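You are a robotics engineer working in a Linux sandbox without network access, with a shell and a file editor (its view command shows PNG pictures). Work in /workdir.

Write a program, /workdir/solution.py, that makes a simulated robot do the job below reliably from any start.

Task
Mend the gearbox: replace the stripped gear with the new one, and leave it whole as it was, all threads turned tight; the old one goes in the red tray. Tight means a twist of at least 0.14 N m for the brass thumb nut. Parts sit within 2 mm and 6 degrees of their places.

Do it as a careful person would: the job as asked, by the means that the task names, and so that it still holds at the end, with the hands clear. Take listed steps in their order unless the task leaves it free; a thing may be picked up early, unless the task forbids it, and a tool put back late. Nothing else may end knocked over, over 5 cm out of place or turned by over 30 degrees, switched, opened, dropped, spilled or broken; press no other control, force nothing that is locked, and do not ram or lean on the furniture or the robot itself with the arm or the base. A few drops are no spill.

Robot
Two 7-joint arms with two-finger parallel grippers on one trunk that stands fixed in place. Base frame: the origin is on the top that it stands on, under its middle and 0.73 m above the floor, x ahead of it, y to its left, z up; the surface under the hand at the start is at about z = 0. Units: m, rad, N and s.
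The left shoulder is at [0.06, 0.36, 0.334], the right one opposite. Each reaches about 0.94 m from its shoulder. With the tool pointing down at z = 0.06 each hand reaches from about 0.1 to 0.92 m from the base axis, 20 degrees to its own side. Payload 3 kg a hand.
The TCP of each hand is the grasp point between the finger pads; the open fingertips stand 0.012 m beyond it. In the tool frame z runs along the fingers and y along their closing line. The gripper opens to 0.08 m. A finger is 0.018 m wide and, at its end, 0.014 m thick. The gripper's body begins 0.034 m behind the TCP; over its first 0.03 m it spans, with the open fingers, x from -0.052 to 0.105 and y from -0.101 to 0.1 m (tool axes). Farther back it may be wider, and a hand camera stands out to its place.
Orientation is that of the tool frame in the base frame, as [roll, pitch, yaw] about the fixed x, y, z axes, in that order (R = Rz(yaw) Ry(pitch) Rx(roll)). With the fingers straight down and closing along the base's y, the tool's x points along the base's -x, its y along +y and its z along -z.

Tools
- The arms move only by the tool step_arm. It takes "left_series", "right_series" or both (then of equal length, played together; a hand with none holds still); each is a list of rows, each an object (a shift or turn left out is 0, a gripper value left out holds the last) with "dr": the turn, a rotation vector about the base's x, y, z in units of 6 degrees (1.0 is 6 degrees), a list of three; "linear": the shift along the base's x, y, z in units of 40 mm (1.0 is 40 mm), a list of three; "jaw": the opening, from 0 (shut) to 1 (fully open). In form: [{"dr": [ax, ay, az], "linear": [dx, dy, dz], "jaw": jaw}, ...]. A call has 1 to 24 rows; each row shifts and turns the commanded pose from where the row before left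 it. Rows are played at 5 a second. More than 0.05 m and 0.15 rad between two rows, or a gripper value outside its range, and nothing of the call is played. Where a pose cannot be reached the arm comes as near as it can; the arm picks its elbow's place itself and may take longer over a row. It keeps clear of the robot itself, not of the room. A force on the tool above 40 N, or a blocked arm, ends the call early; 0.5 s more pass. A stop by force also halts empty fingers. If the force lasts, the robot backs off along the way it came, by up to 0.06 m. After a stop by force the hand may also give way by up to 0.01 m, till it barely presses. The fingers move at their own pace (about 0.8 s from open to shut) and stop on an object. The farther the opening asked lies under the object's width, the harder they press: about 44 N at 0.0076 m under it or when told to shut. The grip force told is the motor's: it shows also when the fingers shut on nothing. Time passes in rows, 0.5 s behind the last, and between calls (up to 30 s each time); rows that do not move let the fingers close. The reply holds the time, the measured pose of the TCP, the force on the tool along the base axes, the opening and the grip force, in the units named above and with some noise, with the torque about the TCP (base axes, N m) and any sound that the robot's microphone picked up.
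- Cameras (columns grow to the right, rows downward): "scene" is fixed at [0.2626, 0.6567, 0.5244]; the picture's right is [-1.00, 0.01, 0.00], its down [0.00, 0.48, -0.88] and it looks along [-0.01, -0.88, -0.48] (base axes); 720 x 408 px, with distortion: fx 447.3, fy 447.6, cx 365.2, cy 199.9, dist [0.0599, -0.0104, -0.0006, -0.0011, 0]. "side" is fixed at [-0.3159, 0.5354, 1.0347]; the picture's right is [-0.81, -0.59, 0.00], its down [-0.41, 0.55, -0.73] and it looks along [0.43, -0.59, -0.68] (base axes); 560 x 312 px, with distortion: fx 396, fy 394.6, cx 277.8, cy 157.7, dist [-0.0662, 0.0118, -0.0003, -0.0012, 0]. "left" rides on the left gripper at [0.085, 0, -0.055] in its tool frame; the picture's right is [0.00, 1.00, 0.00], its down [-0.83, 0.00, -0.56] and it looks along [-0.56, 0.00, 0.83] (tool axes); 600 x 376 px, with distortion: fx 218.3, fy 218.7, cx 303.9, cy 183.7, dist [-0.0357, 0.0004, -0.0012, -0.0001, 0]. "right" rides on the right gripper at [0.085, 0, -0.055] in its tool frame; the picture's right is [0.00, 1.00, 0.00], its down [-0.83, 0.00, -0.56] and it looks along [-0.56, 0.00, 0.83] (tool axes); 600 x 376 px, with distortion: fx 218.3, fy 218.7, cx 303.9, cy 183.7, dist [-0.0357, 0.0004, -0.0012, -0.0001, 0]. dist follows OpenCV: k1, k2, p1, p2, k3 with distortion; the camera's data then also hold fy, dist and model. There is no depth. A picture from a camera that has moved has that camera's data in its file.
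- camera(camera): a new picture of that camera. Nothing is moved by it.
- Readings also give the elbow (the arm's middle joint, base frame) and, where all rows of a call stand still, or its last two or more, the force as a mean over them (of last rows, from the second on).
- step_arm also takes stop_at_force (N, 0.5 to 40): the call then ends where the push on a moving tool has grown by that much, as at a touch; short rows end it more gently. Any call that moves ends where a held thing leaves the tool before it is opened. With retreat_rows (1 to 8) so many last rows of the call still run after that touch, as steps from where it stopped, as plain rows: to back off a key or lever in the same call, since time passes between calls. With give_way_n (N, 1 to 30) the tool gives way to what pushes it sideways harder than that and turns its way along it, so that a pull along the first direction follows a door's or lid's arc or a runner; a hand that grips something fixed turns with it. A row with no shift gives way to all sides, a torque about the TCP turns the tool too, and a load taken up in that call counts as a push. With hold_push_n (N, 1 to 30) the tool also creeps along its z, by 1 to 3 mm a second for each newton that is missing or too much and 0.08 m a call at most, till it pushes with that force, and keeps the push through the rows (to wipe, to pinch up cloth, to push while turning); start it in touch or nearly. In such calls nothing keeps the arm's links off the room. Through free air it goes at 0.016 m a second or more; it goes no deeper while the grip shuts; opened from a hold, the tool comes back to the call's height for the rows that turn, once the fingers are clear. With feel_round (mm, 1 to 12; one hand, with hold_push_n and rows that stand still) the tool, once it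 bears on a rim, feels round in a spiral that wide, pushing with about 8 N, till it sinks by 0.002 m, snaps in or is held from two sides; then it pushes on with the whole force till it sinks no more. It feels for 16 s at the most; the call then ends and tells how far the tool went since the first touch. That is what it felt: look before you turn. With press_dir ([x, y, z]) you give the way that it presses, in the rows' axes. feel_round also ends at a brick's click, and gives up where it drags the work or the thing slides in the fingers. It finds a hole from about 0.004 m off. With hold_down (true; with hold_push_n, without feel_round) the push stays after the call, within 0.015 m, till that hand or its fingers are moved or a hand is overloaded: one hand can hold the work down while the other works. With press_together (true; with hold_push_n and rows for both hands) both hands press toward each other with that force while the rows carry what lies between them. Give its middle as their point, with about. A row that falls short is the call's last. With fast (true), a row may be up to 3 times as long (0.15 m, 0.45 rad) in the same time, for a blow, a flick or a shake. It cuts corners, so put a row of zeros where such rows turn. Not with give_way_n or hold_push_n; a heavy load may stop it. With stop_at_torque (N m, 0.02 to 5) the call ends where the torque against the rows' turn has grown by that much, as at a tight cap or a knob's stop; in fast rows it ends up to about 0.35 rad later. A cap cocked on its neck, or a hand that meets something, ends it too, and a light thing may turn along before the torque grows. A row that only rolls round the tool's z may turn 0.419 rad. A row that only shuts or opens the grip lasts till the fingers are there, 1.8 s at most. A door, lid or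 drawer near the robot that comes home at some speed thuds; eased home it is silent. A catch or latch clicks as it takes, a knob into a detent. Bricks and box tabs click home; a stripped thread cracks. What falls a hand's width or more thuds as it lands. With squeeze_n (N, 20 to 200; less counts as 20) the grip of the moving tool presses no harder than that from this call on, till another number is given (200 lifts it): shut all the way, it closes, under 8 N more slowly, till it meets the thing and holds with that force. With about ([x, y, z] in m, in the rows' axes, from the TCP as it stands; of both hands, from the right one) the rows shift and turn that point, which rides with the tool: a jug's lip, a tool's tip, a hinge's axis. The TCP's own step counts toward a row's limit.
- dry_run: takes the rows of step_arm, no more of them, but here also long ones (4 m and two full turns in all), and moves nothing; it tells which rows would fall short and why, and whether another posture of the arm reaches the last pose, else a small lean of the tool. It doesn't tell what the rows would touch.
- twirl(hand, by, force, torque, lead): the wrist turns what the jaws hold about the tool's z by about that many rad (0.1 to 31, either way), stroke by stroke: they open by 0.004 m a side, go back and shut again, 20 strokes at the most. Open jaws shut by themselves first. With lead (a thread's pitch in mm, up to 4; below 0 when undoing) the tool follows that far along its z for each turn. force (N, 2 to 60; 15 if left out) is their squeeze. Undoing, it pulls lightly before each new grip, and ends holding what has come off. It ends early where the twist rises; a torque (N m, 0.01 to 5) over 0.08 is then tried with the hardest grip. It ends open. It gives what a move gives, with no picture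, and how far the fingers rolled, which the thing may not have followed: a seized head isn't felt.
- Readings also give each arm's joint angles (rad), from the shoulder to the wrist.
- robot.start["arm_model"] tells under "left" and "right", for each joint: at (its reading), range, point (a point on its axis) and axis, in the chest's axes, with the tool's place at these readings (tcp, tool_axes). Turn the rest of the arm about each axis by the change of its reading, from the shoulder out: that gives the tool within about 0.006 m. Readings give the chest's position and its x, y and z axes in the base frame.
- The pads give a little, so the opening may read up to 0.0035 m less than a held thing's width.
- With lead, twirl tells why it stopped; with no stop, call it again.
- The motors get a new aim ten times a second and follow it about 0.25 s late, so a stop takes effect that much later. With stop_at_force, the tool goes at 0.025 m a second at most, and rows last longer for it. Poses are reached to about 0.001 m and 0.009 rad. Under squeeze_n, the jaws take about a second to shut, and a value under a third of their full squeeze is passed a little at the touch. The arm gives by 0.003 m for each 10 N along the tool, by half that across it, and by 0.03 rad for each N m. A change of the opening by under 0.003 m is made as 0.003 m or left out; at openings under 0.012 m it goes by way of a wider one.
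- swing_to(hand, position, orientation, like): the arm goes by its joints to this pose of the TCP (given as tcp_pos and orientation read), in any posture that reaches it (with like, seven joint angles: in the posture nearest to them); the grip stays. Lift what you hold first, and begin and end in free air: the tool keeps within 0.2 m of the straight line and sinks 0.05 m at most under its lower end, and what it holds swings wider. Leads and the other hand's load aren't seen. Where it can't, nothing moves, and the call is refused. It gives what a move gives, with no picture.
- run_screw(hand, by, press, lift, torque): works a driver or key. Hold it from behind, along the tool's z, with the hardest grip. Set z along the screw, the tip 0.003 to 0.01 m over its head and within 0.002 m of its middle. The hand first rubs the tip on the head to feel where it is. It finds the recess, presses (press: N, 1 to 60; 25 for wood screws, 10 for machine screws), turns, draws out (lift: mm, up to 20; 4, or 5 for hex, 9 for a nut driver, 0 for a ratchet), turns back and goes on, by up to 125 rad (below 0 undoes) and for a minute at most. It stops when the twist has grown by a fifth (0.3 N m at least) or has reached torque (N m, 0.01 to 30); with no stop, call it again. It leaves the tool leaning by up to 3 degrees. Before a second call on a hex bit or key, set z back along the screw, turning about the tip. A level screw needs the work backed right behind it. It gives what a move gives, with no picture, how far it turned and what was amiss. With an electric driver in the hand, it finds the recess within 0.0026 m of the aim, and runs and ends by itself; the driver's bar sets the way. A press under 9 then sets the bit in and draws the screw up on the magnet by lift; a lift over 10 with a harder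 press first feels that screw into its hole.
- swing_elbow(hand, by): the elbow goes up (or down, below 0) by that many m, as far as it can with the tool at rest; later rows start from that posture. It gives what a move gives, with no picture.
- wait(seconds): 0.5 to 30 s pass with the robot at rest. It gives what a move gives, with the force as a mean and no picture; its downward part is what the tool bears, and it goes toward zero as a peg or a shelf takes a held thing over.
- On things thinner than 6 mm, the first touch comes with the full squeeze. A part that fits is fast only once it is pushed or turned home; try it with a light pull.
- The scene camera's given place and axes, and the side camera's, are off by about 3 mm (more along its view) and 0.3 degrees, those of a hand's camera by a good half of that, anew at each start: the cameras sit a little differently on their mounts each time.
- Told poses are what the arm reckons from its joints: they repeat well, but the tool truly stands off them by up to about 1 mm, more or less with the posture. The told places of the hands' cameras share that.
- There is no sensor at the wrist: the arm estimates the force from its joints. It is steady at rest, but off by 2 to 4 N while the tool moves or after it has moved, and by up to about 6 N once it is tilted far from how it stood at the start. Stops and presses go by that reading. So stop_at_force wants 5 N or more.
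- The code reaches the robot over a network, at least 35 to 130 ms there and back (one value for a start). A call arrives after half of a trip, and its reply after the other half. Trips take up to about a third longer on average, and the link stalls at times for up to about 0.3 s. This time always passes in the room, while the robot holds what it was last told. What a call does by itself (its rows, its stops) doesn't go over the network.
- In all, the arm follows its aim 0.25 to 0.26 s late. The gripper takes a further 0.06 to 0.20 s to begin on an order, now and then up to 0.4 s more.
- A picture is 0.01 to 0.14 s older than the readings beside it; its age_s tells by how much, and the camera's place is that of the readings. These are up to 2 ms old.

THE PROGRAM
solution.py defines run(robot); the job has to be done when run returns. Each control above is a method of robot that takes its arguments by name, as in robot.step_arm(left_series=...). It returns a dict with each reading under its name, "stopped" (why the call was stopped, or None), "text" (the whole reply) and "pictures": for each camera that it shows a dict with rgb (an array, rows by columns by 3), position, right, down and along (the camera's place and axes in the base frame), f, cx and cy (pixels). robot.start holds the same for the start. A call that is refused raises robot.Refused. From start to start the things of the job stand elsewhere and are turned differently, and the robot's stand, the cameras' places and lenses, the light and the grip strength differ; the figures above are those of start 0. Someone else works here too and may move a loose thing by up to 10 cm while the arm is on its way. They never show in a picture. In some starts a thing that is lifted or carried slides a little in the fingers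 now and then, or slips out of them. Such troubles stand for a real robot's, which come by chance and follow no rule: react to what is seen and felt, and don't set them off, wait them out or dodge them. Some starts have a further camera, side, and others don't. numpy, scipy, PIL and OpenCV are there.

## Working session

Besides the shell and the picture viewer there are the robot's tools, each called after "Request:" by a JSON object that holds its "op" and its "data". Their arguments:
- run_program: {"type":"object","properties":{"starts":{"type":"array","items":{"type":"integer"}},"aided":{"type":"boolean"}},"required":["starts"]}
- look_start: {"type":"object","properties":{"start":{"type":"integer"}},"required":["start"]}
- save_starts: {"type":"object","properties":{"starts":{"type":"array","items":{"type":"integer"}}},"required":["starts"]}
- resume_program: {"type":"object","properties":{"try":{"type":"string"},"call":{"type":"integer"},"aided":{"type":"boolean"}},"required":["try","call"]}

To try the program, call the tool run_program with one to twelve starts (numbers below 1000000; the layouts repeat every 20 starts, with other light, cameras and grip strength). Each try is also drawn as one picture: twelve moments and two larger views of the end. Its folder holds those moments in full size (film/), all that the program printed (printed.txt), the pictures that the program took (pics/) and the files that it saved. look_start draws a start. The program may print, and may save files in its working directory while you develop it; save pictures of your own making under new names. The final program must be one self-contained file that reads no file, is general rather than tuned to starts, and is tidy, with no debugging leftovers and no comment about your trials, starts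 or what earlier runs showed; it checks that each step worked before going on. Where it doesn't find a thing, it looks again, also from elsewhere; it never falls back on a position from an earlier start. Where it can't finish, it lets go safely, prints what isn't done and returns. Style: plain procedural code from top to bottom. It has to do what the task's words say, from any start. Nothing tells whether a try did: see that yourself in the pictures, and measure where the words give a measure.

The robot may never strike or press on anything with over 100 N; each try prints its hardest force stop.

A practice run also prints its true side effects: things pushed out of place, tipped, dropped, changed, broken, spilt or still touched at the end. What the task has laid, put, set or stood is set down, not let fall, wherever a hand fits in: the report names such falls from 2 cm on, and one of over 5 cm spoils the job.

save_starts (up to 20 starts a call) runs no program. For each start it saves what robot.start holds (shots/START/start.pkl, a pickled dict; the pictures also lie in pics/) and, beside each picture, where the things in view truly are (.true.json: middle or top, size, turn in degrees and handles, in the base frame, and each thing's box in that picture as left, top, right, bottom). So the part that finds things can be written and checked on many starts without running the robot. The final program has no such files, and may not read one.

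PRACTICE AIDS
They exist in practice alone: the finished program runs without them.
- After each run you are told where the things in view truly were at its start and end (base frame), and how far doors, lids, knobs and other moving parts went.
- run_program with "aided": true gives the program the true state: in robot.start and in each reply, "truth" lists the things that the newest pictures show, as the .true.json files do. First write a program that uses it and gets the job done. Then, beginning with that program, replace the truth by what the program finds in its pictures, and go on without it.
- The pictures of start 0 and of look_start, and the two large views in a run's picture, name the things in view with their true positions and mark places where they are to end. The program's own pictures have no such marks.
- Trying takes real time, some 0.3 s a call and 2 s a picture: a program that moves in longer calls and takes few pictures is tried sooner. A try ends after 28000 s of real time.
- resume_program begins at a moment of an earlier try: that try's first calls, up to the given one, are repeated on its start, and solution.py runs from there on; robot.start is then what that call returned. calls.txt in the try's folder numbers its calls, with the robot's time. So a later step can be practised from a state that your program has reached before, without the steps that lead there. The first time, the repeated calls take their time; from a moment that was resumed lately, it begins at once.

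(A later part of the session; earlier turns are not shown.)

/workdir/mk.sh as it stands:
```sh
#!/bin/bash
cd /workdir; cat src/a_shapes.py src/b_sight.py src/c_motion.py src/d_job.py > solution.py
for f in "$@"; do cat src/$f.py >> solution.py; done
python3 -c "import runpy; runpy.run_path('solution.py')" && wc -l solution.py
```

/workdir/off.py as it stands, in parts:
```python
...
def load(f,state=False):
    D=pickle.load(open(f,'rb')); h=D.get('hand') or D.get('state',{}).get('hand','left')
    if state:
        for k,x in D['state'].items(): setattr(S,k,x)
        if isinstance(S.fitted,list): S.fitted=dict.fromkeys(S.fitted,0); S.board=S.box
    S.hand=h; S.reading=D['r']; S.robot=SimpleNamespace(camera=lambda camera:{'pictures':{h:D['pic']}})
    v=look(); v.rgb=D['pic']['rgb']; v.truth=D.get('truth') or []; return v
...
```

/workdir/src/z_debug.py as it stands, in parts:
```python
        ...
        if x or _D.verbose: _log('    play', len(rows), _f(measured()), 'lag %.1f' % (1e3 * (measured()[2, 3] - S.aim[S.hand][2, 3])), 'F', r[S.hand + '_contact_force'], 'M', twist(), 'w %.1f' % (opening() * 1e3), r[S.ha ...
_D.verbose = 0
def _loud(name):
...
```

Request:
{"op": "run_program", "data": {"starts": [301,303,305,307,314,315,316,317,318,319], "aided": false}}

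```text
start 301: the program ran to its end; ended at 854 s after 543 calls; force stops 1, the hardest at 40 N; side effects: none; picture: runs/037_start301/film.png
truly, at the start (base frame, m): gear middle [0.152, -0.224, 0.016], turned 31.0 degrees; gearbox lid middle [0.263, -0.064, 0.076], turned -90.0 degrees; brass thumb nut middle [0.309, -0.041, 0.076], turned -90.0 degrees; brass thumb nut middle [0.217, -0.093, 0.076], turned -90.0 degrees; swing knob middle [0.253, -0.053, 0.104], turned -90.0 degrees; scrap top [0.263, 0.202, 0.013], turned -90.0 degrees; yellow t-shirt middle [0.479, -0.453, 0.035], its own corners (two of the hem, then the upper outer ends) [[0.56, -0.457, 0.002], [0.484, -0.476, 0.001], [0.463, -0.355, 0.001], [0.54, -0.526, 0.003]], the middle of its top edge [0.388, -0.4, 0.002], 17% lying open; gearbox leaflet middle [0.501, -0.069, 0.133], turned -97.0 degrees; motor on its stand middle [0.26, 0.001, 0.061], turned -90.0 degrees
truly, at the end (base frame, m): gear middle [0.25, -0.052, 0.067], turned 96.0 degrees; gearbox lid middle [0.259, -0.064, 0.076], turned -91.0 degrees; brass thumb nut middle [0.306, -0.041, 0.076], turned -5.0 degrees; brass thumb nut middle [0.213, -0.091, 0.076], turned -2.0 degrees; swing knob middle [0.25, -0.052, 0.104], turned -91.0 degrees; stripped gear middle [0.261, 0.198, 0.029], turned 37.0 degrees; scrap top [0.262, 0.202, 0.013], turned -90.0 degrees
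Setback: the second nut slipped out of the fingers.
The gearbox is mended, and the old gear is in the red tray.

start 303: the program ran to its end; ended at 752 s after 515 calls; force stops 0; side effects: none; picture: runs/037_start303/film.png
truly, at the start (base frame, m): gear middle [0.261, -0.196, 0.025], turned 121.0 degrees; gearbox lid middle [0.263, -0.064, 0.076], turned -90.0 degrees; brass thumb nut middle [0.309, -0.041, 0.076], turned -90.0 degrees; brass thumb nut middle [0.217, -0.093, 0.076], turned -90.0 degrees; swing knob middle [0.253, -0.053, 0.104], turned -90.0 degrees; scrap top [0.263, 0.202, 0.013], turned -90.0 degrees; gearbox leaflet middle [0.518, -0.013, 0.133], turned -88.0 degrees; yellow t-shirt middle [0.479, -0.453, 0.035], its own corners (two of the hem, then the upper outer ends) [[0.56, -0.457, 0.002], [0.484, -0.476, 0.001], [0.463, -0.355, 0.001], [0.54, -0.526, 0.003]], the middle of its top edge [0.388, -0.4, 0.002], 17% lying open; blue shorts middle [0.502, 0.333, 0.033], its own corners (two of the hem, then the upper outer ends) [[0.554, 0.324, 0.001], [0.549, 0.441, 0.001], [0.441, 0.456, 0.003], [0.414, 0.306, 0.003]], the middle of its top edge [0.485, 0.411, 0.001], 18% lying open
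truly, at the end (base frame, m): gear middle [0.251, -0.053, 0.067], turned -176.0 degrees; gearbox lid middle [0.26, -0.064, 0.076], turned -92.0 degrees; brass thumb nut middle [0.307, -0.041, 0.076], turned -102.0 degrees; brass thumb nut middle [0.214, -0.092, 0.076], turned 154.0 degrees; swing knob middle [0.251, -0.053, 0.104], turned -91.0 degrees; stripped gear middle [0.264, 0.198, 0.029], turned 37.0 degrees; scrap top [0.262, 0.202, 0.013], turned -90.0 degrees
The gearbox is mended, and the old gear is in the red tray.

start 305: the program ran to its end; ended at 807 s after 560 calls; force stops 0; side effects: none; picture: runs/037_start305/film.png
truly, at the start (base frame, m): gear middle [0.247, -0.29, 0.025], turned -7.0 degrees; gearbox lid middle [0.263, -0.064, 0.076], turned -90.0 degrees; brass thumb nut middle [0.309, -0.041, 0.076], turned -90.0 degrees; brass thumb nut middle [0.217, -0.093, 0.076], turned -90.0 degrees; swing knob middle [0.253, -0.053, 0.104], turned -90.0 degrees; scrap top [0.263, 0.202, 0.013], turned -90.0 degrees; yellow t-shirt middle [0.479, -0.453, 0.035], its own corners (two of the hem, then the upper outer ends) [[0.56, -0.457, 0.002], [0.484, -0.476, 0.001], [0.463, -0.355, 0.001], [0.54, -0.526, 0.003]], the middle of its top edge [0.388, -0.4, 0.002], 17% lying open; gearbox leaflet middle [0.479, -0.12, 0.133], turned -89.0 degrees; blue shorts middle [0.502, 0.333, 0.033], its own corners (two of the hem, then the upper outer ends) [[0.554, 0.324, 0.001], [0.549, 0.441, 0.001], [0.441, 0.456, 0.003], [0.414, 0.306, 0.003]], the middle of its top edge [0.485, 0.411, 0.001], 18% lying open; motor on its stand middle [0.26, 0.001, 0.061], turned -90.0 degrees
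truly, at the end (base frame, m): gear middle [0.254, -0.05, 0.067], turned 59.0 degrees; gearbox lid middle [0.264, -0.061, 0.076], turned -90.0 degrees; brass thumb nut middle [0.309, -0.037, 0.076], turned -100.0 degrees; brass thumb nut middle [0.218, -0.091, 0.076], turned 70.0 degrees; swing knob middle [0.254, -0.05, 0.104], turned -89.0 degrees; stripped gear middle [0.262, 0.198, 0.029], turned 38.0 degrees; scrap top [0.263, 0.203, 0.013], turned -90.0 degrees
Setback: the lid does not sit in its place.
The gearbox is mended, and the old gear is in the red tray.

start 307: the program ran to its end; ended at 800 s after 492 calls; force stops 0; side effects: none; picture: runs/037_start307/film.png
truly, at the start (base frame, m): gear middle [0.323, -0.2, 0.025], turned 137.0 degrees; gearbox lid middle [0.263, -0.064, 0.076], turned -90.0 degrees; brass thumb nut middle [0.309, -0.041, 0.076], turned -90.0 degrees; brass thumb nut middle [0.217, -0.093, 0.076], turned -90.0 degrees; swing knob middle [0.253, -0.053, 0.104], turned -90.0 degrees; scrap top [0.263, 0.202, 0.013], turned -90.0 degrees; yellow t-shirt middle [0.479, -0.453, 0.035], its own corners (two of the hem, then the upper outer ends) [[0.56, -0.458, 0.002], [0.484, -0.476, 0.001], [0.463, -0.355, 0.001], [0.54, -0.526, 0.003]], the middle of its top edge [0.387, -0.4, 0.002], 17% lying open; gearbox leaflet middle [0.484, -0.09, 0.133], turned -89.0 degrees; blue shorts middle [0.502, 0.333, 0.033], its own corners (two of the hem, then the upper outer ends) [[0.554, 0.324, 0.001], [0.549, 0.441, 0.001], [0.441, 0.455, 0.003], [0.414, 0.306, 0.003]], the middle of its top edge [0.486, 0.411, 0.001], 18% lying open; red tray middle [0.263, 0.202, 0.02], turned -90.0 degrees; motor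 on its stand middle [0.26, 0.001, 0.061], turned -90.0 degrees
truly, at the end (base frame, m): gear middle [0.252, -0.056, 0.067], turned 97.0 degrees; gearbox lid middle [0.262, -0.067, 0.076], turned -90.0 degrees; brass thumb nut middle [0.308, -0.044, 0.076], turned 174.0 degrees; brass thumb nut middle [0.216, -0.096, 0.076], turned 158.0 degrees; swing knob middle [0.252, -0.056, 0.104], turned -90.0 degrees; stripped gear middle [0.265, 0.2, 0.029], turned 35.0 degrees; scrap top [0.263, 0.2, 0.013], turned -90.0 degrees
The gearbox is mended, and the old gear is in the red tray.

start 314: the program ran to its end; ended at 767 s after 493 calls; force stops 0; side effects: none; picture: runs/037_start314/film.png
truly, at the start (base frame, m): gear middle [0.193, -0.184, 0.025], turned -115.0 degrees; gearbox lid middle [0.263, -0.014, 0.076], turned -90.0 degrees; brass thumb nut middle [0.309, 0.009, 0.076], turned -90.0 degrees; brass thumb nut middle [0.217, -0.043, 0.076], turned -90.0 degrees; swing knob middle [0.253, -0.003, 0.104], turned -90.0 degrees; scrap top [0.263, 0.252, 0.013], turned -90.0 degrees; gearbox leaflet middle [0.502, -0.063, 0.133], turned -84.0 degrees; motor on its stand middle [0.26, 0.051, 0.061], turned -90.0 degrees; blue shorts middle [0.502, 0.383, 0.033], its own corners (two of the hem, then the upper outer ends) [[0.554, 0.374, 0.001], [0.549, 0.491, 0.001], [0.441, 0.505, 0.003], [0.414, 0.356, 0.003]], the middle of its top edge [0.486, 0.461, 0.001], 18% lying open; red tray middle [0.263, 0.252, 0.02], turned -90.0 degrees; yellow t-shirt middle [0.479, -0.403, 0.035], its own corners (two of the hem, then the upper outer ends) [[0.56, -0.408, 0.002], [0.484, -0.426, 0.001], [0.463, -0.305, 0.001], [0.54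, -0.476, 0.003]], the middle of its top edge [0.387, -0.35, 0.002], 17% lying open; repair board middle [0.263, -0.008, 0.005], turned -90.0 degrees
truly, at the end (base frame, m): gear middle [0.252, -0.004, 0.067], turned -55.0 degrees; gearbox lid middle [0.262, -0.016, 0.076], turned -91.0 degrees; brass thumb nut middle [0.308, 0.007, 0.076], turned 83.0 degrees; brass thumb nut middle [0.216, -0.044, 0.076], turned 157.0 degrees; swing knob middle [0.252, -0.004, 0.104], turned -91.0 degrees; stripped gear middle [0.265, 0.251, 0.029], turned 33.0 degrees; scrap top [0.263, 0.251, 0.013], turned -90.0 degrees
The gearbox is mended, and the old gear is in the red tray.

start 315: the program ran to its end; ended at 747 s after 484 calls; force stops 0; side effects: none; picture: runs/037_start315/film.png
truly, at the start (base frame, m): gear middle [0.332, -0.188, 0.025], turned -168.0 degrees; gearbox lid middle [0.263, 0.036, 0.076], turned -90.0 degrees; brass thumb nut middle [0.309, 0.059, 0.076], turned -90.0 degrees; brass thumb nut middle [0.217, 0.007, 0.076], turned -90.0 degrees; swing knob middle [0.253, 0.047, 0.104], turned -90.0 degrees; scrap top [0.263, 0.302, 0.013], turned -90.0 degrees; gearbox leaflet middle [0.508, 0.005, 0.133], turned -93.0 degrees; blue shorts middle [0.502, 0.433, 0.033], its own corners (two of the hem, then the upper outer ends) [[0.554, 0.424, 0.001], [0.549, 0.541, 0.001], [0.441, 0.555, 0.003], [0.414, 0.406, 0.003]], the middle of its top edge [0.486, 0.511, 0.001], 18% lying open; yellow t-shirt middle [0.479, -0.353, 0.035], its own corners (two of the hem, then the upper outer ends) [[0.56, -0.358, 0.002], [0.484, -0.376, 0.001], [0.463, -0.255, 0.001], [0.54, -0.426, 0.003]], the middle of its top edge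 [0.387, -0.3, 0.002], 17% lying open; red tray middle [0.263, 0.302, 0.02], turned -90.0 degrees
truly, at the end (base frame, m): gear middle [0.25, 0.047, 0.067], turned 142.0 degrees; gearbox lid middle [0.26, 0.036, 0.076], turned -91.0 degrees; brass thumb nut middle [0.307, 0.058, 0.076], turned -88.0 degrees; brass thumb nut middle [0.214, 0.007, 0.076], turned 164.0 degrees; swing knob middle [0.251, 0.047, 0.104], turned -91.0 degrees; stripped gear middle [0.261, 0.308, 0.029], turned 28.0 degrees; scrap top [0.262, 0.302, 0.013], turned -90.0 degrees
The gearbox is mended, and the old gear is in the red tray.

start 316: the program ran to its end; ended at 770 s after 503 calls; force stops 0; side effects: none; picture: runs/037_start316/film.png
truly, at the start (base frame, m): gear middle [0.238, -0.242, 0.025], turned 99.0 degrees; gearbox lid middle [0.263, -0.064, 0.076], turned -90.0 degrees; brass thumb nut middle [0.309, -0.041, 0.076], turned -90.0 degrees; brass thumb nut middle [0.217, -0.093, 0.076], turned -90.0 degrees; swing knob middle [0.253, -0.053, 0.104], turned -90.0 degrees; scrap top [0.263, 0.202, 0.013], turned -90.0 degrees; gearbox leaflet middle [0.518, -0.095, 0.133], turned -92.0 degrees; yellow t-shirt middle [0.479, -0.453, 0.035], its own corners (two of the hem, then the upper outer ends) [[0.56, -0.458, 0.002], [0.484, -0.476, 0.001], [0.463, -0.355, 0.001], [0.54, -0.526, 0.003]], the middle of its top edge [0.387, -0.4, 0.002], 17% lying open; blue shorts middle [0.502, 0.333, 0.033], its own corners (two of the hem, then the upper outer ends) [[0.554, 0.324, 0.001], [0.549, 0.441, 0.001], [0.441, 0.455, 0.003], [0.414, 0.306, 0.003]], the middle of its top edge [0.486, 0.411, 0.001], 18% lying open; repair board middle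 [0.263, -0.058, 0.005], turned -90.0 degrees; motor on its stand middle [0.26, 0.001, 0.061], turned -90.0 degrees; red tray middle [0.263, 0.202, 0.02], turned -90.0 degrees
truly, at the end (base frame, m): gear middle [0.25, -0.053, 0.067], turned 156.0 degrees; gearbox lid middle [0.259, -0.064, 0.076], turned -90.0 degrees; brass thumb nut middle [0.306, -0.041, 0.076], turned -98.0 degrees; brass thumb nut middle [0.214, -0.092, 0.076], turned 159.0 degrees; swing knob middle [0.25, -0.053, 0.104], turned -90.0 degrees; stripped gear middle [0.263, 0.2, 0.029], turned 36.0 degrees; scrap top [0.262, 0.202, 0.013], turned -90.0 degrees
The gearbox is mended, and the old gear is in the red tray.

start 317: the program ran to its end; ended at 769 s after 497 calls; force stops 0; side effects: none; picture: runs/037_start317/film.png
truly, at the start (base frame, m): gear middle [0.337, -0.3, 0.025], turned 95.0 degrees; gearbox lid middle [0.263, -0.064, 0.076], turned -90.0 degrees; brass thumb nut middle [0.309, -0.041, 0.076], turned -90.0 degrees; brass thumb nut middle [0.217, -0.093, 0.076], turned -90.0 degrees; swing knob middle [0.253, -0.053, 0.104], turned -90.0 degrees; scrap top [0.263, 0.202, 0.013], turned -90.0 degrees; gearbox leaflet middle [0.51, -0.105, 0.133], turned -89.0 degrees; blue shorts middle [0.502, 0.333, 0.033], its own corners (two of the hem, then the upper outer ends) [[0.554, 0.324, 0.001], [0.549, 0.441, 0.001], [0.441, 0.455, 0.003], [0.414, 0.306, 0.003]], the middle of its top edge [0.486, 0.411, 0.001], 18% lying open; motor on its stand middle [0.26, 0.001, 0.061], turned -90.0 degrees; yellow t-shirt middle [0.479, -0.453, 0.035], its own corners (two of the hem, then the upper outer ends) [[0.56, -0.458, 0.002], [0.484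, -0.476, 0.001], [0.463, -0.355, 0.001], [0.54, -0.526, 0.003]], the middle of its top edge [0.387, -0.4, 0.002], 17% lying open; red tray middle [0.263, 0.202, 0.02], turned -90.0 degrees; repair board middle [0.263, -0.058, 0.005], turned -90.0 degrees
truly, at the end (base frame, m): gear middle [0.254, -0.054, 0.067], turned 49.0 degrees; gearbox lid middle [0.265, -0.066, 0.076], turned -90.0 degrees; brass thumb nut middle [0.31, -0.043, 0.076], turned -111.0 degrees; brass thumb nut middle [0.218, -0.095, 0.076], turned 156.0 degrees; swing knob middle [0.254, -0.055, 0.104], turned -89.0 degrees; stripped gear middle [0.265, 0.198, 0.029], turned 37.0 degrees; scrap top [0.264, 0.201, 0.013], turned -90.0 degrees
The gearbox is mended, and the old gear is in the red tray.

start 318: the program ran to its end; ended at 463 s after 273 calls; force stops 1, the hardest at 40 N; side effects: none; picture: runs/037_start318/film.png
truly, at the start (base frame, m): gear middle [0.335, -0.161, 0.025], turned 75.0 degrees; gearbox lid middle [0.263, -0.064, 0.076], turned -90.0 degrees; brass thumb nut middle [0.309, -0.041, 0.076], turned -90.0 degrees; brass thumb nut middle [0.217, -0.093, 0.076], turned -90.0 degrees; swing knob middle [0.253, -0.053, 0.104], turned -90.0 degrees; scrap top [0.263, 0.202, 0.013], turned -90.0 degrees; gearbox leaflet middle [0.496, -0.082, 0.133], turned -85.0 degrees; yellow t-shirt middle [0.479, -0.453, 0.035], its own corners (two of the hem, then the upper outer ends) [[0.56, -0.458, 0.002], [0.484, -0.476, 0.001], [0.463, -0.355, 0.001], [0.54, -0.526, 0.003]], the middle of its top edge [0.387, -0.4, 0.002], 17% lying open; blue shorts middle [0.502, 0.333, 0.033], its own corners (two of the hem, then the upper outer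 ends) [[0.554, 0.324, 0.001], [0.549, 0.441, 0.001], [0.441, 0.455, 0.003], [0.414, 0.306, 0.003]], the middle of its top edge [0.486, 0.411, 0.001], 18% lying open; motor on its stand middle [0.26, 0.001, 0.061], turned -90.0 degrees; repair board middle [0.263, -0.058, 0.005], turned -90.0 degrees; red tray middle [0.263, 0.202, 0.02], turned -90.0 degrees
truly, at the end (base frame, m): gear middle [0.335, -0.161, 0.025], turned 75.0 degrees; gearbox lid middle [0.241, -0.231, 0.02], turned -163.0 degrees; brass thumb nut middle [0.323, -0.308, 0.016], turned -130.0 degrees; brass thumb nut middle [0.293, -0.368, 0.016], turned 120.0 degrees; swing knob middle [0.337, -0.233, 0.022], turned -29.0 degrees; stripped gear middle [0.253, -0.053, 0.067], turned -90.0 degrees; scrap top [0.263, 0.202, 0.013], turned -90.0 degrees; gearbox leaflet middle [0.496, -0.082, 0.133], turned -85.0 degrees; yellow t-shirt middle [0.479, -0.453, 0.035], its own corners (two of the hem, then the upper outer ends) [[0.56, -0.458, 0.002], [0.484, -0.476, 0.001], [0.463, -0.355, 0.001], [0.54, -0.526, 0.003]], the middle of its top edge [0.387, -0.4, 0.002], 17% lying open; repair board middle [0.263, -0.058, 0.005], turned -90.0 degrees; motor on its stand middle [0.26, 0.001, 0.061], turned -90.0 degrees
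Setback: the arm cannot follow.
Setback: the arm cannot follow.
Setback: the arm cannot follow.
Setback: the arm cannot follow.
Setback: the arm cannot follow.
Setback: the arm cannot follow.
Setback: the arm cannot follow.
Setback: the arm cannot follow.
Not done: put the old gear in the red tray; put the new gear in; put the lid on; tighten the first nut; tighten the second nut; press the knob on.
Setback: the arm cannot follow.
Setback: the arm cannot follow.
Setback: the arm cannot follow.
Setback: the arm cannot follow.
Setback: the arm cannot follow.
Setback: the arm cannot follow.
Setback: the arm cannot follow.
Setback: the arm cannot follow.

start 319: the program ran to its end; ended at 783 s after 514 calls; force stops 0; side effects: none; picture: runs/037_start319/film.png
truly, at the start (base frame, m): gear middle [0.24, -0.204, 0.025], turned -109.0 degrees; gearbox lid middle [0.263, -0.064, 0.076], turned -90.0 degrees; brass thumb nut middle [0.309, -0.041, 0.076], turned -90.0 degrees; brass thumb nut middle [0.217, -0.093, 0.076], turned -90.0 degrees; swing knob middle [0.253, -0.053, 0.104], turned -90.0 degrees; scrap top [0.263, 0.202, 0.013], turned -90.0 degrees; gearbox leaflet middle [0.516, -0.056, 0.133], turned -89.0 degrees; yellow t-shirt middle [0.479, -0.453, 0.035], its own corners (two of the hem, then the upper outer ends) [[0.56, -0.457, 0.002], [0.484, -0.476, 0.001], [0.463, -0.355, 0.001], [0.54, -0.526, 0.003]], the middle of its top edge [0.388, -0.4, 0.002], 17% lying open; blue shorts middle [0.502, 0.333, 0.033], its own corners (two of the hem, then the upper outer ends) [[0.554, 0.324, 0.001], [0.549, 0.441, 0.001], [0.441, 0.456, 0.003], [0.414, 0.306, 0.003]], the middle of its top edge [0.485, 0.411, 0.001],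 18% lying open; motor on its stand middle [0.26, 0.001, 0.061], turned -90.0 degrees; red tray middle [0.263, 0.202, 0.02], turned -90.0 degrees; repair board middle [0.263, -0.058, 0.005], turned -90.0 degrees
truly, at the end (base frame, m): gear middle [0.254, -0.052, 0.067], turned -51.0 degrees; gearbox lid middle [0.264, -0.064, 0.076], turned -90.0 degrees; brass thumb nut middle [0.309, -0.041, 0.076], turned -86.0 degrees; brass thumb nut middle [0.217, -0.093, 0.076], turned 158.0 degrees; swing knob middle [0.253, -0.053, 0.104], turned -91.0 degrees; stripped gear middle [0.263, 0.197, 0.029], turned 35.0 degrees; scrap top [0.264, 0.202, 0.013], turned -90.0 degrees
The gearbox is mended, and the old gear is in the red tray.
```

View /workdir/runs/037_start318/film.png

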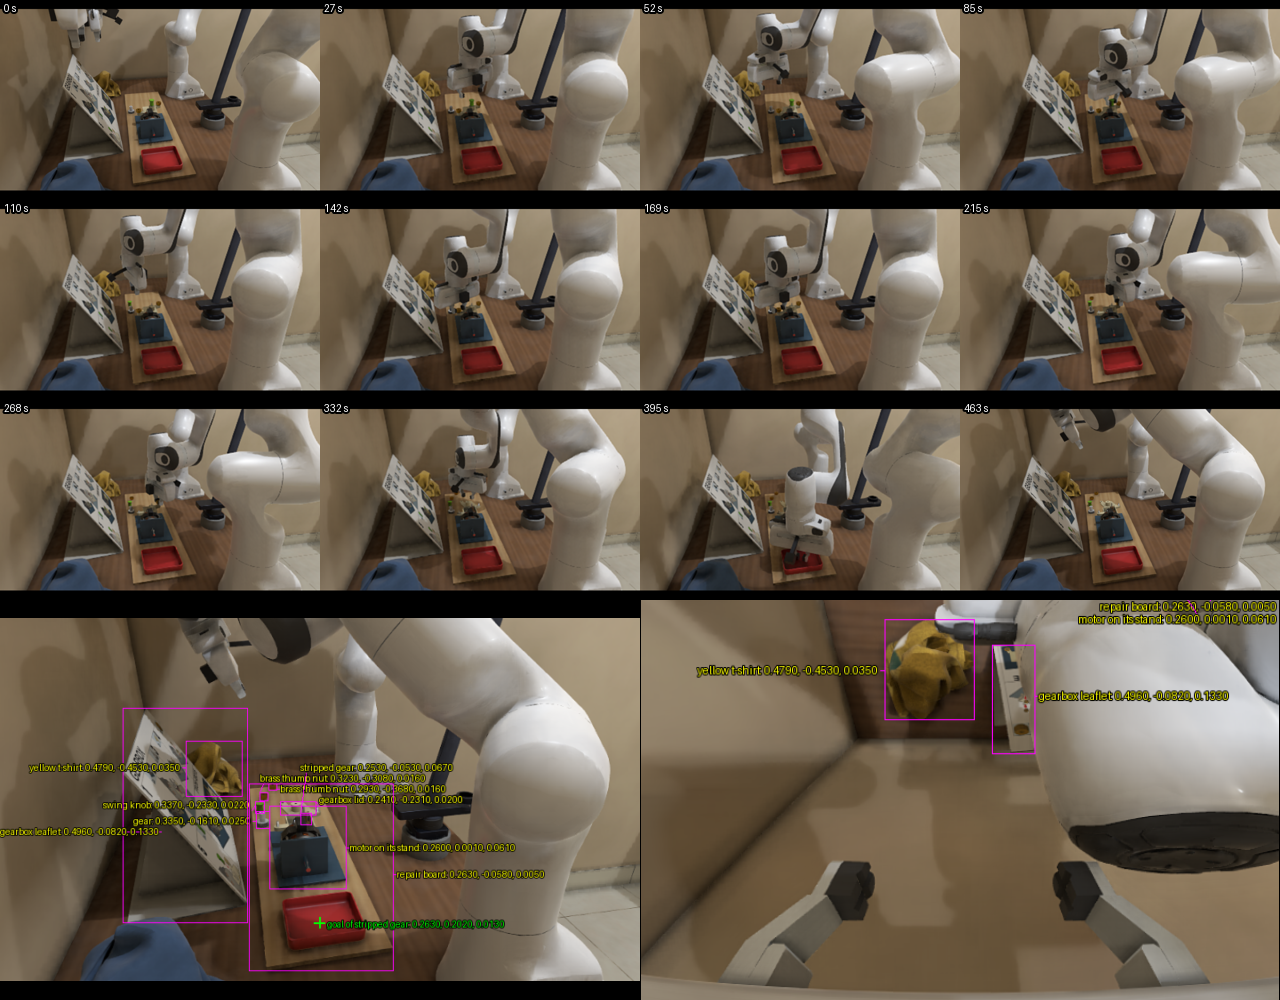

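```bash
cd /workdir && sed -n 165,275p runs/037_start318/calls.txt | tr '\n' ';'; echo; ls runs/037_start318/pics | grep png | tail -12 | tr '\n' ' '; cat ed.py; cat fk.py | head -40
```

```text
165 301.9 s step_arm;166 304.3 s step_arm;167 305.1 s step_arm;168 306.1 s step_arm;169 307.1 s step_arm;170 307.2 s camera;171 310.0 s step_arm;172 311.1 s step_arm;173 311.2 s camera;174 312.5 s step_arm;175 314.7 s step_arm;176 315.7 s step_arm;177 317.7 s step_arm;178 318.4 s dry_run;179 321.4 s step_arm;180 324.2 s step_arm;181 324.3 s camera;182 327.1 s step_arm;183 329.5 s step_arm;184 330.3 s step_arm;185 331.3 s step_arm;186 332.4 s step_arm;187 332.5 s camera;188 333.8 s step_arm;189 334.6 s step_arm;190 337.5 s swing_to;191 339.6 s swing_to;192 345.0 s step_arm;193 346.6 s step_arm;194 346.6 s camera;195 348.1 s step_arm;196 348.2 s camera;197 349.6 s step_arm;198 349.7 s camera;199 351.1 s step_arm;200 351.2 s camera;201 352.7 s step_arm;202 353.5 s step_arm;203 354.3 s step_arm;204 355.9 s swing_to;205 360.3 s step_arm;206 361.5 s step_arm;207 361.6 s camera;208 362.8 s step_arm;209 365.0 s step_arm;210 365.8 s step_arm;211 366.6 s step_arm;212 367.4 s step_arm;213 368.2 s step_arm;214 369.3 s step_arm;215 372.9 s step_arm;216 375.0 s wait;217 375.1 s camera;218 375.4 s dry_run;219 379.6 s step_arm;220 381.7 s wait;221 382.5 s step_arm;222 384.6 s wait;223 384.7 s camera;224 390.0 s step_arm;225 392.1 s wait;226 395.1 s step_arm;227 397.2 s wait;228 398.0 s step_arm;229 399.3 s step_arm;230 400.4 s step_arm;231 400.5 s camera;232 401.7 s step_arm;233 401.9 s dry_run;234 403.5 s step_arm;235 406.6 s step_arm;236 406.7 s camera;237 406.8 s dry_run;238 408.8 s step_arm;239 410.3 s step_arm;240 410.4 s camera;241 411.4 s step_arm;242 412.2 s step_arm;243 416.3 s swing_to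;244 418.3 s swing_to;245 420.0 s step_arm;246 423.1 s step_arm;247 423.2 s camera;248 424.0 s step_arm;249 425.5 s step_arm;250 427.3 s swing_to;251 428.9 s step_arm;252 429.0 s camera;253 438.6 s step_arm;254 438.7 s camera;255 441.1 s step_arm;256 441.1 s camera;257 450.1 s step_arm;258 450.9 s step_arm;259 451.7 s step_arm;260 452.5 s step_arm;261 453.2 s step_arm;262 454.1 s step_arm;263 454.8 s step_arm;264 455.6 s step_arm;265 456.8 s step_arm;266 457.6 s step_arm;267 458.4 s step_arm;268 459.2 s step_arm;269 460.0 s step_arm;270 460.8 s step_arm;271 461.6 s step_arm;272 462.4 s step_arm;273 463.2 s step_arm;
232_right.png 235_right.png 242_right.png 253_right.png 259_right.png 268_right.png 273_right.png 277_right.png 285_left.png 290_left.png 293_left.png 295_left.png def sub(p,pairs):
    p='/workdir/src/'+p+'.py'; s=open(p).read()
    for a,b in pairs:
        if isinstance(a,tuple):
            assert s.count(a[0])==1,(p,a,s.count(a[0]))
            i=s.index(a[0]); j=s.index(a[1],i+1) if a[1] else len(s); s=s[:i]+b+s[j:]
        else:
            assert s.count(a)==1,(p,a,s.count(a)); s=s.replace(a,b)
    open(p,'w').write(s)
import pickle,glob,numpy as np
from scipy.spatial.transform import Rotation as Rot
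np.set_printoptions(suppress=True,precision=3,linewidth=160)
st=pickle.load(open(sorted(glob.glob('/workdir/shots/*/start.pkl'))[0],'rb'))
AM=st['arm_model']
def fk(q,hand='left'):
    m=AM[hand]; J=[dict(point=p,axis=a,at=t) for p,a,t in zip(m['point'],m['axis'],m['at'])]
    R=np.eye(3); t=np.zeros(3); pts=[]
    for j,a in zip(J,q):
        p=np.array(j['point']); ax=np.array(j['axis']); pts.append(R@p+t+[0,0,0.334])
        r=Rot.from_rotvec(ax*(a-j['at'])).as_matrix()
        t=R@(p-r@p)+t; R=R@r
    return R@np.array(m['tcp'])+t+[0,0,0.334], R@np.array(m['tool_axes']).T, np.array(pts)
if __name__=='__main__':
    for q in ([0.346, 0.241, 0.637, 2.649, 0.707, 0.093, -1.463],[0.932, -0.094, 0.012, 2.564, 0.002, 0.674, -0.785],[-0.089, -0.188, 1.056, 2.564, 0.271, 0.681, -0.979],[0.932, 0.986, 0.515, 1.325, -0.271, 1.169, -2.368]):
        p,R,pts=fk(q); print(p,R[:,2],pts[3],pts[5])
```

```bash
cd /workdir && python3 - <<'EOF'
import cv2,glob,json,numpy as np
ims=[]
for f in sorted(glob.glob('/workdir/runs/037_start318/pics/*.png'))[-14:]:
    im=cv2.imread(f); n=f.split('/')[-1][:-4]; j=json.load(open(f[:-4]+'.json')); print(n,j['position'],j['along'])
    im=cv2.resize((255*(im/255.)**0.7).astype(np.uint8),(400,251),interpolation=cv2.INTER_AREA)[::-1,::-1].copy()
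    cv2.putText(im,n,(5,242),0,0.7,(0,255,255),2); ims.append(im)
ims+=[0*ims[0]]*2
cv2.imwrite('/tmp/a.png',np.vstack([np.hstack(ims[i:i+4]) for i in (0,4,8,12)]))
EOF
./mk.sh z_debug; sed -i 's/^_D.verbose = 0/_D.verbose = 1/' solution.py
```

```text
228_right [0.308, 0.0124, 0.2048] [-0.367, -0.4244, -0.8278]
230_right [0.32, -0.1042, 0.2049] [-0.4427, 0.3439, -0.8281]
232_right [0.2058, -0.1229, 0.2047] [0.3106, 0.467, -0.8279]
235_right [0.1786, -0.0101, 0.2044] [0.4891, -0.2785, -0.8266]
242_right [0.2935, -0.1262, 0.1857] [-0.2832, 0.4914, -0.8237]
253_right [0.2942, -0.125, 0.1929] [-0.2831, 0.4912, -0.8237]
259_right [0.3026, 0.2751, 0.218] [-0.274, -0.4933, -0.8256]
268_right [0.3026, 0.275, 0.1183] [-0.2741, -0.4931, -0.8257]
273_right [0.287, 0.2824, 0.1387] [-0.1675, -0.5389, -0.8255]
277_right [0.342, 0.173, 0.178] [-0.5352, 0.1842, -0.8244]
285_left [0.3062, -0.0401, 0.3862] [0.147, 0.0003, -0.9891]
290_left [0.3067, -0.1403, 0.3857] [0.1461, 0.0022, -0.9893]
293_left [0.3069, -0.1807, 0.3858] [0.1478, 0.0034, -0.989]
295_left [0.3072, -0.2802, 0.3856] [0.1467, 0.004, -0.9892]
1709 solution.py
```

View /tmp/a.png

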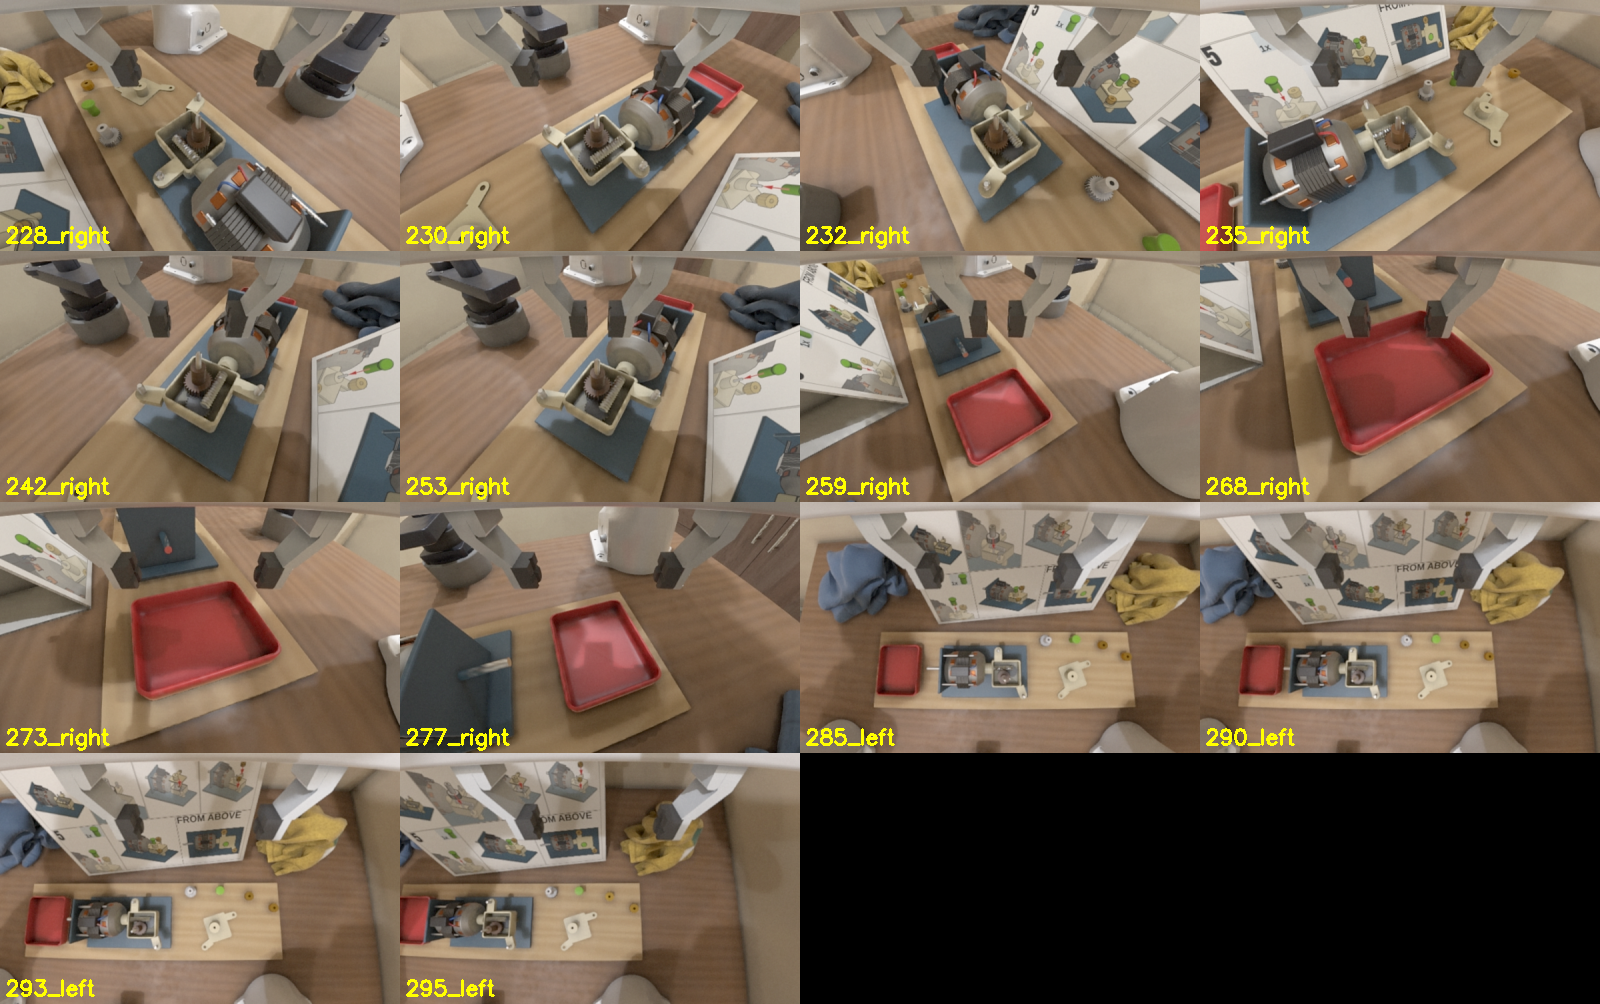

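Request:
{"op": "run_program", "data": {"starts": [318], "aided": true}}

```text
start 318: the program ran to its end; ended at 1641 s after 983 calls; force stops 0; side effects: none; picture: runs/038_start318/film.png
truly, at the start (base frame, m): gear middle [0.335, -0.161, 0.025], turned 75.0 degrees; gearbox lid middle [0.263, -0.064, 0.076], turned -90.0 degrees; brass thumb nut middle [0.309, -0.041, 0.076], turned -90.0 degrees; brass thumb nut middle [0.217, -0.093, 0.076], turned -90.0 degrees; swing knob middle [0.253, -0.053, 0.104], turned -90.0 degrees; scrap top [0.263, 0.202, 0.013], turned -90.0 degrees; gearbox leaflet middle [0.496, -0.082, 0.133], turned -85.0 degrees; yellow t-shirt middle [0.479, -0.453, 0.035], its own corners (two of the hem, then the upper outer ends) [[0.56, -0.458, 0.002], [0.484, -0.476, 0.001], [0.463, -0.355, 0.001], [0.54, -0.526, 0.003]], the middle of its top edge [0.387, -0.4, 0.002], 17% lying open; blue shorts middle [0.502, 0.333, 0.033], its own corners (two of the hem, then the upper outer ends) [[0.554, 0.324, 0.001], [0.549, 0.441, 0.001], [0.441, 0.455, 0.003], [0.414, 0.306, 0.003]], the middle of its top edge [0.486, 0.411, 0.001], 18% lying open; motor on its stand middle [0.26, 0.001, 0.061], turned -90.0 degrees; repair board middle [0.263, -0.058, 0.005], turned -90.0 degrees; red tray middle [0.263, 0.202, 0.02], turned -90.0 degrees
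truly, at the end (base frame, m): gear middle [0.251, -0.053, 0.067], turned 114.0 degrees; gearbox lid middle [0.261, -0.065, 0.076], turned -91.0 degrees; brass thumb nut middle [0.307, -0.042, 0.076], turned 126.0 degrees; brass thumb nut middle [0.214, -0.093, 0.076], turned 68.0 degrees; swing knob middle [0.251, -0.053, 0.104], turned -85.0 degrees; stripped gear middle [0.264, 0.198, 0.029], turned 34.0 degrees; scrap top [0.263, 0.202, 0.013], turned -90.0 degrees
y-0.013 t0.055> 0.9231) 
The gearbox is mended, and the old gear is in the red tray.
1634.2  ===== empty_hand
1635.1      play 1 <251.0 -53.7 144.4 y-1.084 t0.009v> lag 0.1 F [0.7, -1.1, 2.5] M 0.04 w 38.2 0.0
1635.1  ===== w
1635.1  rest
1636.0 .     play 1 <251.4 -53.2 177.9 y-1.086 t0.010v> lag 0.1 F [-1.4, -0.8, 3.3] M -0.1 w 38.2 0.0
1636.8 .     play 1 <251.0 -54.2 220.0 y-1.084 t0.010v> lag 0.0 F [0.5, -0.8, 1.4] M 0.01 w 38.2 0.0
1638.5 . swing True [0.719, -0.117, 0.424, 2.515, 0.065, 0.724, 0.007] -> [0.7, -0.461, 0.012, 2.545, 0.01, 1.054, 0.705]
1640.6 . swing True [0.7, -0.461, 0.012, 2.545, 0.01, 1.054, 0.705] -> [-0.066, -0.337, 0.052, 1.843, 0.016, 1.634, -0.014]
```

```bash
cd /workdir && grep -E "=====|Setback" runs/038_start318/printed.txt | cut -c1-140; echo; awk '/===== discard/{p=1} p&&/now|held_squarely/{exit} p' runs/038_start318/printed.txt | tail -22 | cut -c1-200
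```

```text
   0.0  ===== w
   4.4  ===== get_bearings new gear
  61.5  ===== lay_aside knob
 106.7  ===== lay_aside first nut
 199.0  ===== lay_aside second nut
 308.7  ===== lay_aside lid
 333.6  ===== discard old gear
 388.8  ===== put_on new gear
 443.3  ===== put_on lid
Setback: the lid slid in the fingers.
 519.7  ===== put_on first nut
Setback: the first nut slipped out of the fingers.
Setback: the first nut slipped out of the fingers.
Setback: the first nut was not found.
Setback: the first nut was not found.
Setback: the first nut does not sit in its place.
Setback: the first nut does not go on its pin.
1444.2  ===== put_on second nut
1563.7  ===== put_on knob
Setback: the knob slid in the fingers.
1634.2  ===== empty_hand
1635.1  ===== w

 350.0 .. look 22 <251.3 -52.8 150.2 y2.495 t0.004v> w 80.0 
 351.5 ..     play 4 <251.2 -53.0 149.8 y0.992 t0.003v> lag -0.2 F [2.8, -0.7, 1.2] M 0.14 w 80.0 0.0
 351.5 .. look 23 <251.2 -53.0 149.8 y0.992 t0.003v> w 80.0 
 353.0 ..     play 4 <251.6 -52.5 149.9 y-0.506 t0.003v> lag -0.1 F [1.2, -0.4, 0.9] M 0.16 w 80.0 0.0
 353.0 .. look 24 <251.6 -52.5 149.9 y-0.506 t0.003v> w 80.0 
 353.0 ..   fit <251.8 -53.1 -0.0 y-0.004 t0.000> -> (<251.2 -51.8 0.0 y0.002 t0.000> 0.7953) [0.5, 1.4, 1.9, 0.6, -0.9, -0.9]
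 354.7 .     play 1 <251.6 -52.5 149.8 y-0.503 t0.002v> lag -0.2 F [1.0, -0.7, 1.3] M 0.14 w 37.8 0.0
 355.5 .     play 1 <251.4 -52.5 180.5 y-0.503 t0.003v> lag 0.5 F [1.1, -1.2, 0.0] M -0.01 w 37.8 0.2
 356.3 .     play 1 <251.5 -52.5 180.3 y-0.503 t0.004v> lag 0.3 F [0.8, -1.3, -0.1] M 0.07 w 37.8 0.1
 357.9 . swing True [0.548, -0.314, 0.52, 2.826, 0.267, 0.607, 1.326] -> [1.016, -0.281, -0.002, 2.833, -0.007, 0.588, 1.52]
 362.3 .     play 19 <251.6 -51.3 147.4 y2.102 t0.004v> lag -0.1 F [-0.9, -0.1, 1.5] M -0.02 w 37.8 0.0
 363.6 .     play 1 <252.0 -51.1 132.0 y2.097 t0.004v> lag -0.0 F [0.7, -0.2, 0.9] M -0.04 w 37.8 0.0
 363.6 . look 25 <252.0 -51.1 132.0 y2.097 t0.004v> w 37.8  old[252, -53, 67] y-90.0 t0
 363.6 .   fit <251.2 -51.8 0.0 y0.002 t0.000> -> (<251.4 -51.8 0.0 y-0.000 t0.000> 0.8028) 
 364.9 .     play 1 <252.0 -51.5 116.8 y2.098 t0.004v> lag -0.2 F [-0.5, -1.9, 1.4] M 0.16 w 37.8 0.1
 367.1 .     play 8 <251.7 -51.3 81.6 y2.097 t0.004v> lag -0.4 F [1.8, -2.1, 1.0] M 0.05 w 37.8 0.1
 368.3 .     play 1 <251.5 -51.6 81.5 y2.097 t0.004v> lag -0.5 F [1.2, -3.5, 0.9] M 0.01 w 12.5 39.6
 371.9 .     play 15 <251.3 -51.4 140.8 y2.097 t0.004v> lag 0.8 F [0.5, -1.8, -0.2] M 0.15 w 12.5 39.2
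 371.9  look 26 <251.3 -51.4 140.8 y2.097 t0.004v> w 12.5 held old gear <251.2 -51.5 110.3 y-0.000 t0.000> old[252, -53, 126] y-88.0 t0
 371.9 .   fit <251.2 -51.5 110.3 y-0.000 t0.000> -> (<250.7 -51.3 110.3 y-0.000 t0.015> 0.6769) 
 371.9 .   fit <251.2 -51.5 106.3 y-0.000 t0.000> -> (<250.9 -51.8 106.7 y-0.000 t0.013> 0.4137) 
 371.9 .   fit <251.2 -51.5 103.3 y-0.000 t0.000> -> (<251.8 -51.2 103.7 y-0.000 t0.011> 0.3743) 
```

```bash
cd /workdir && cat > solution.py <<'EOF'
def run(robot):
    print('\n'.join(l[:330] for l in robot.start['text'].split('\n') if not l.startswith(('chest',))))
    print('stopped:', robot.start['stopped'])
EOF
```

```text
(no output)
```

Request:
{"op": "resume_program", "data": {"try": "037_start318", "call": 214, "aided": true}}

```text
start 318: the program ran to its end; ended at 369 s after 0 calls; force stops 1, the hardest at 40 N; side effects: gb worn is still touched; picture: runs/039_start318/film.png
truly, at the start (base frame, m): gear middle [0.335, -0.161, 0.025], turned 75.0 degrees; gearbox lid middle [0.263, -0.064, 0.076], turned -90.0 degrees; brass thumb nut middle [0.309, -0.041, 0.076], turned -90.0 degrees; brass thumb nut middle [0.217, -0.093, 0.076], turned -90.0 degrees; swing knob middle [0.253, -0.053, 0.104], turned -90.0 degrees; scrap top [0.263, 0.202, 0.013], turned -90.0 degrees; gearbox leaflet middle [0.496, -0.082, 0.133], turned -85.0 degrees; yellow t-shirt middle [0.479, -0.453, 0.035], its own corners (two of the hem, then the upper outer ends) [[0.56, -0.458, 0.002], [0.484, -0.476, 0.001], [0.463, -0.355, 0.001], [0.54, -0.526, 0.003]], the middle of its top edge [0.387, -0.4, 0.002], 17% lying open; blue shorts middle [0.502, 0.333, 0.033], its own corners (two of the hem, then the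 upper outer ends) [[0.554, 0.324, 0.001], [0.549, 0.441, 0.001], [0.441, 0.455, 0.003], [0.414, 0.306, 0.003]], the middle of its top edge [0.486, 0.411, 0.001], 18% lying open; motor on its stand middle [0.26, 0.001, 0.061], turned -90.0 degrees; repair board middle [0.263, -0.058, 0.005], turned -90.0 degrees; red tray middle [0.263, 0.202, 0.02], turned -90.0 degrees
truly, at the end (base frame, m): gear middle [0.335, -0.161, 0.025], turned 75.0 degrees; gearbox lid middle [0.241, -0.231, 0.02], turned -163.0 degrees; brass thumb nut middle [0.323, -0.308, 0.016], turned -130.0 degrees; brass thumb nut middle [0.293, -0.368, 0.016], turned 120.0 degrees; swing knob middle [0.337, -0.233, 0.022], turned -29.0 degrees; stripped gear middle [0.253, -0.053, 0.067], turned -94.0 degrees; scrap top [0.263, 0.202, 0.013], turned -90.0 degrees; motor on its stand middle [0.26, 0.001, 0.061], turned -90.0 degrees; repair board middle [0.263, -0.058, 0.005], turned -90.0 degrees; gearbox leaflet middle [0.496, -0.082, 0.133], turned -85.0 degrees; red tray middle [0.263, 0.202, 0.02], turned -90.0 degrees
time_s: 369.3
left_tcp_pos: [0.4999, 0.3598, 0.5599]
left_orientation: [3.141, 0.0, 3.142]
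left_contact_force: [-0.6, -2.4, 2.2]
left_mean force: [-0.69, -2.07, 2.74]
left_moment: [0.24, -0.15, 0.01]
left_gripper_width: 0.0382
left_finger_force: 0.1
left_joint angles: [-0.068, -0.335, 0.054, 1.841, 0.017, 1.635, -0.017]
left_elbow: [0.034, 0.354, 0.6599]
right_tcp_pos: [0.2519, -0.0517, 0.0825]
right_orientation: [-3.14, 0.003, -1.045]
right_contact_force: [0.7, -0.3, -0.2]
right_mean force: [-1.39, -2.32, 3.25]
right_moment: [-0.19, 0.02, 0.06]
right_gripper_width: 0.0129
right_finger_force: 39.1
right_joint angles: [1.403, 0.077, -0.358, 2.833, 0.127, 0.236, -1.175]
right_elbow: [0.1052, -0.265, 0.643]
right joints allow a turn about the tool's z of: [4.014, -2.443]
stops so far: 1, the hardest at 40 N
stopped in row 1 (right hand): the force on the tool passed its limit at 40 N (the readings are from after the stop); the commanded pose is now the measured one
stopped: stopped in row 1 (right hand): the force on the tool passed its limit at 40 N (the readings are from after the stop); the commanded pose is now the measured one
```

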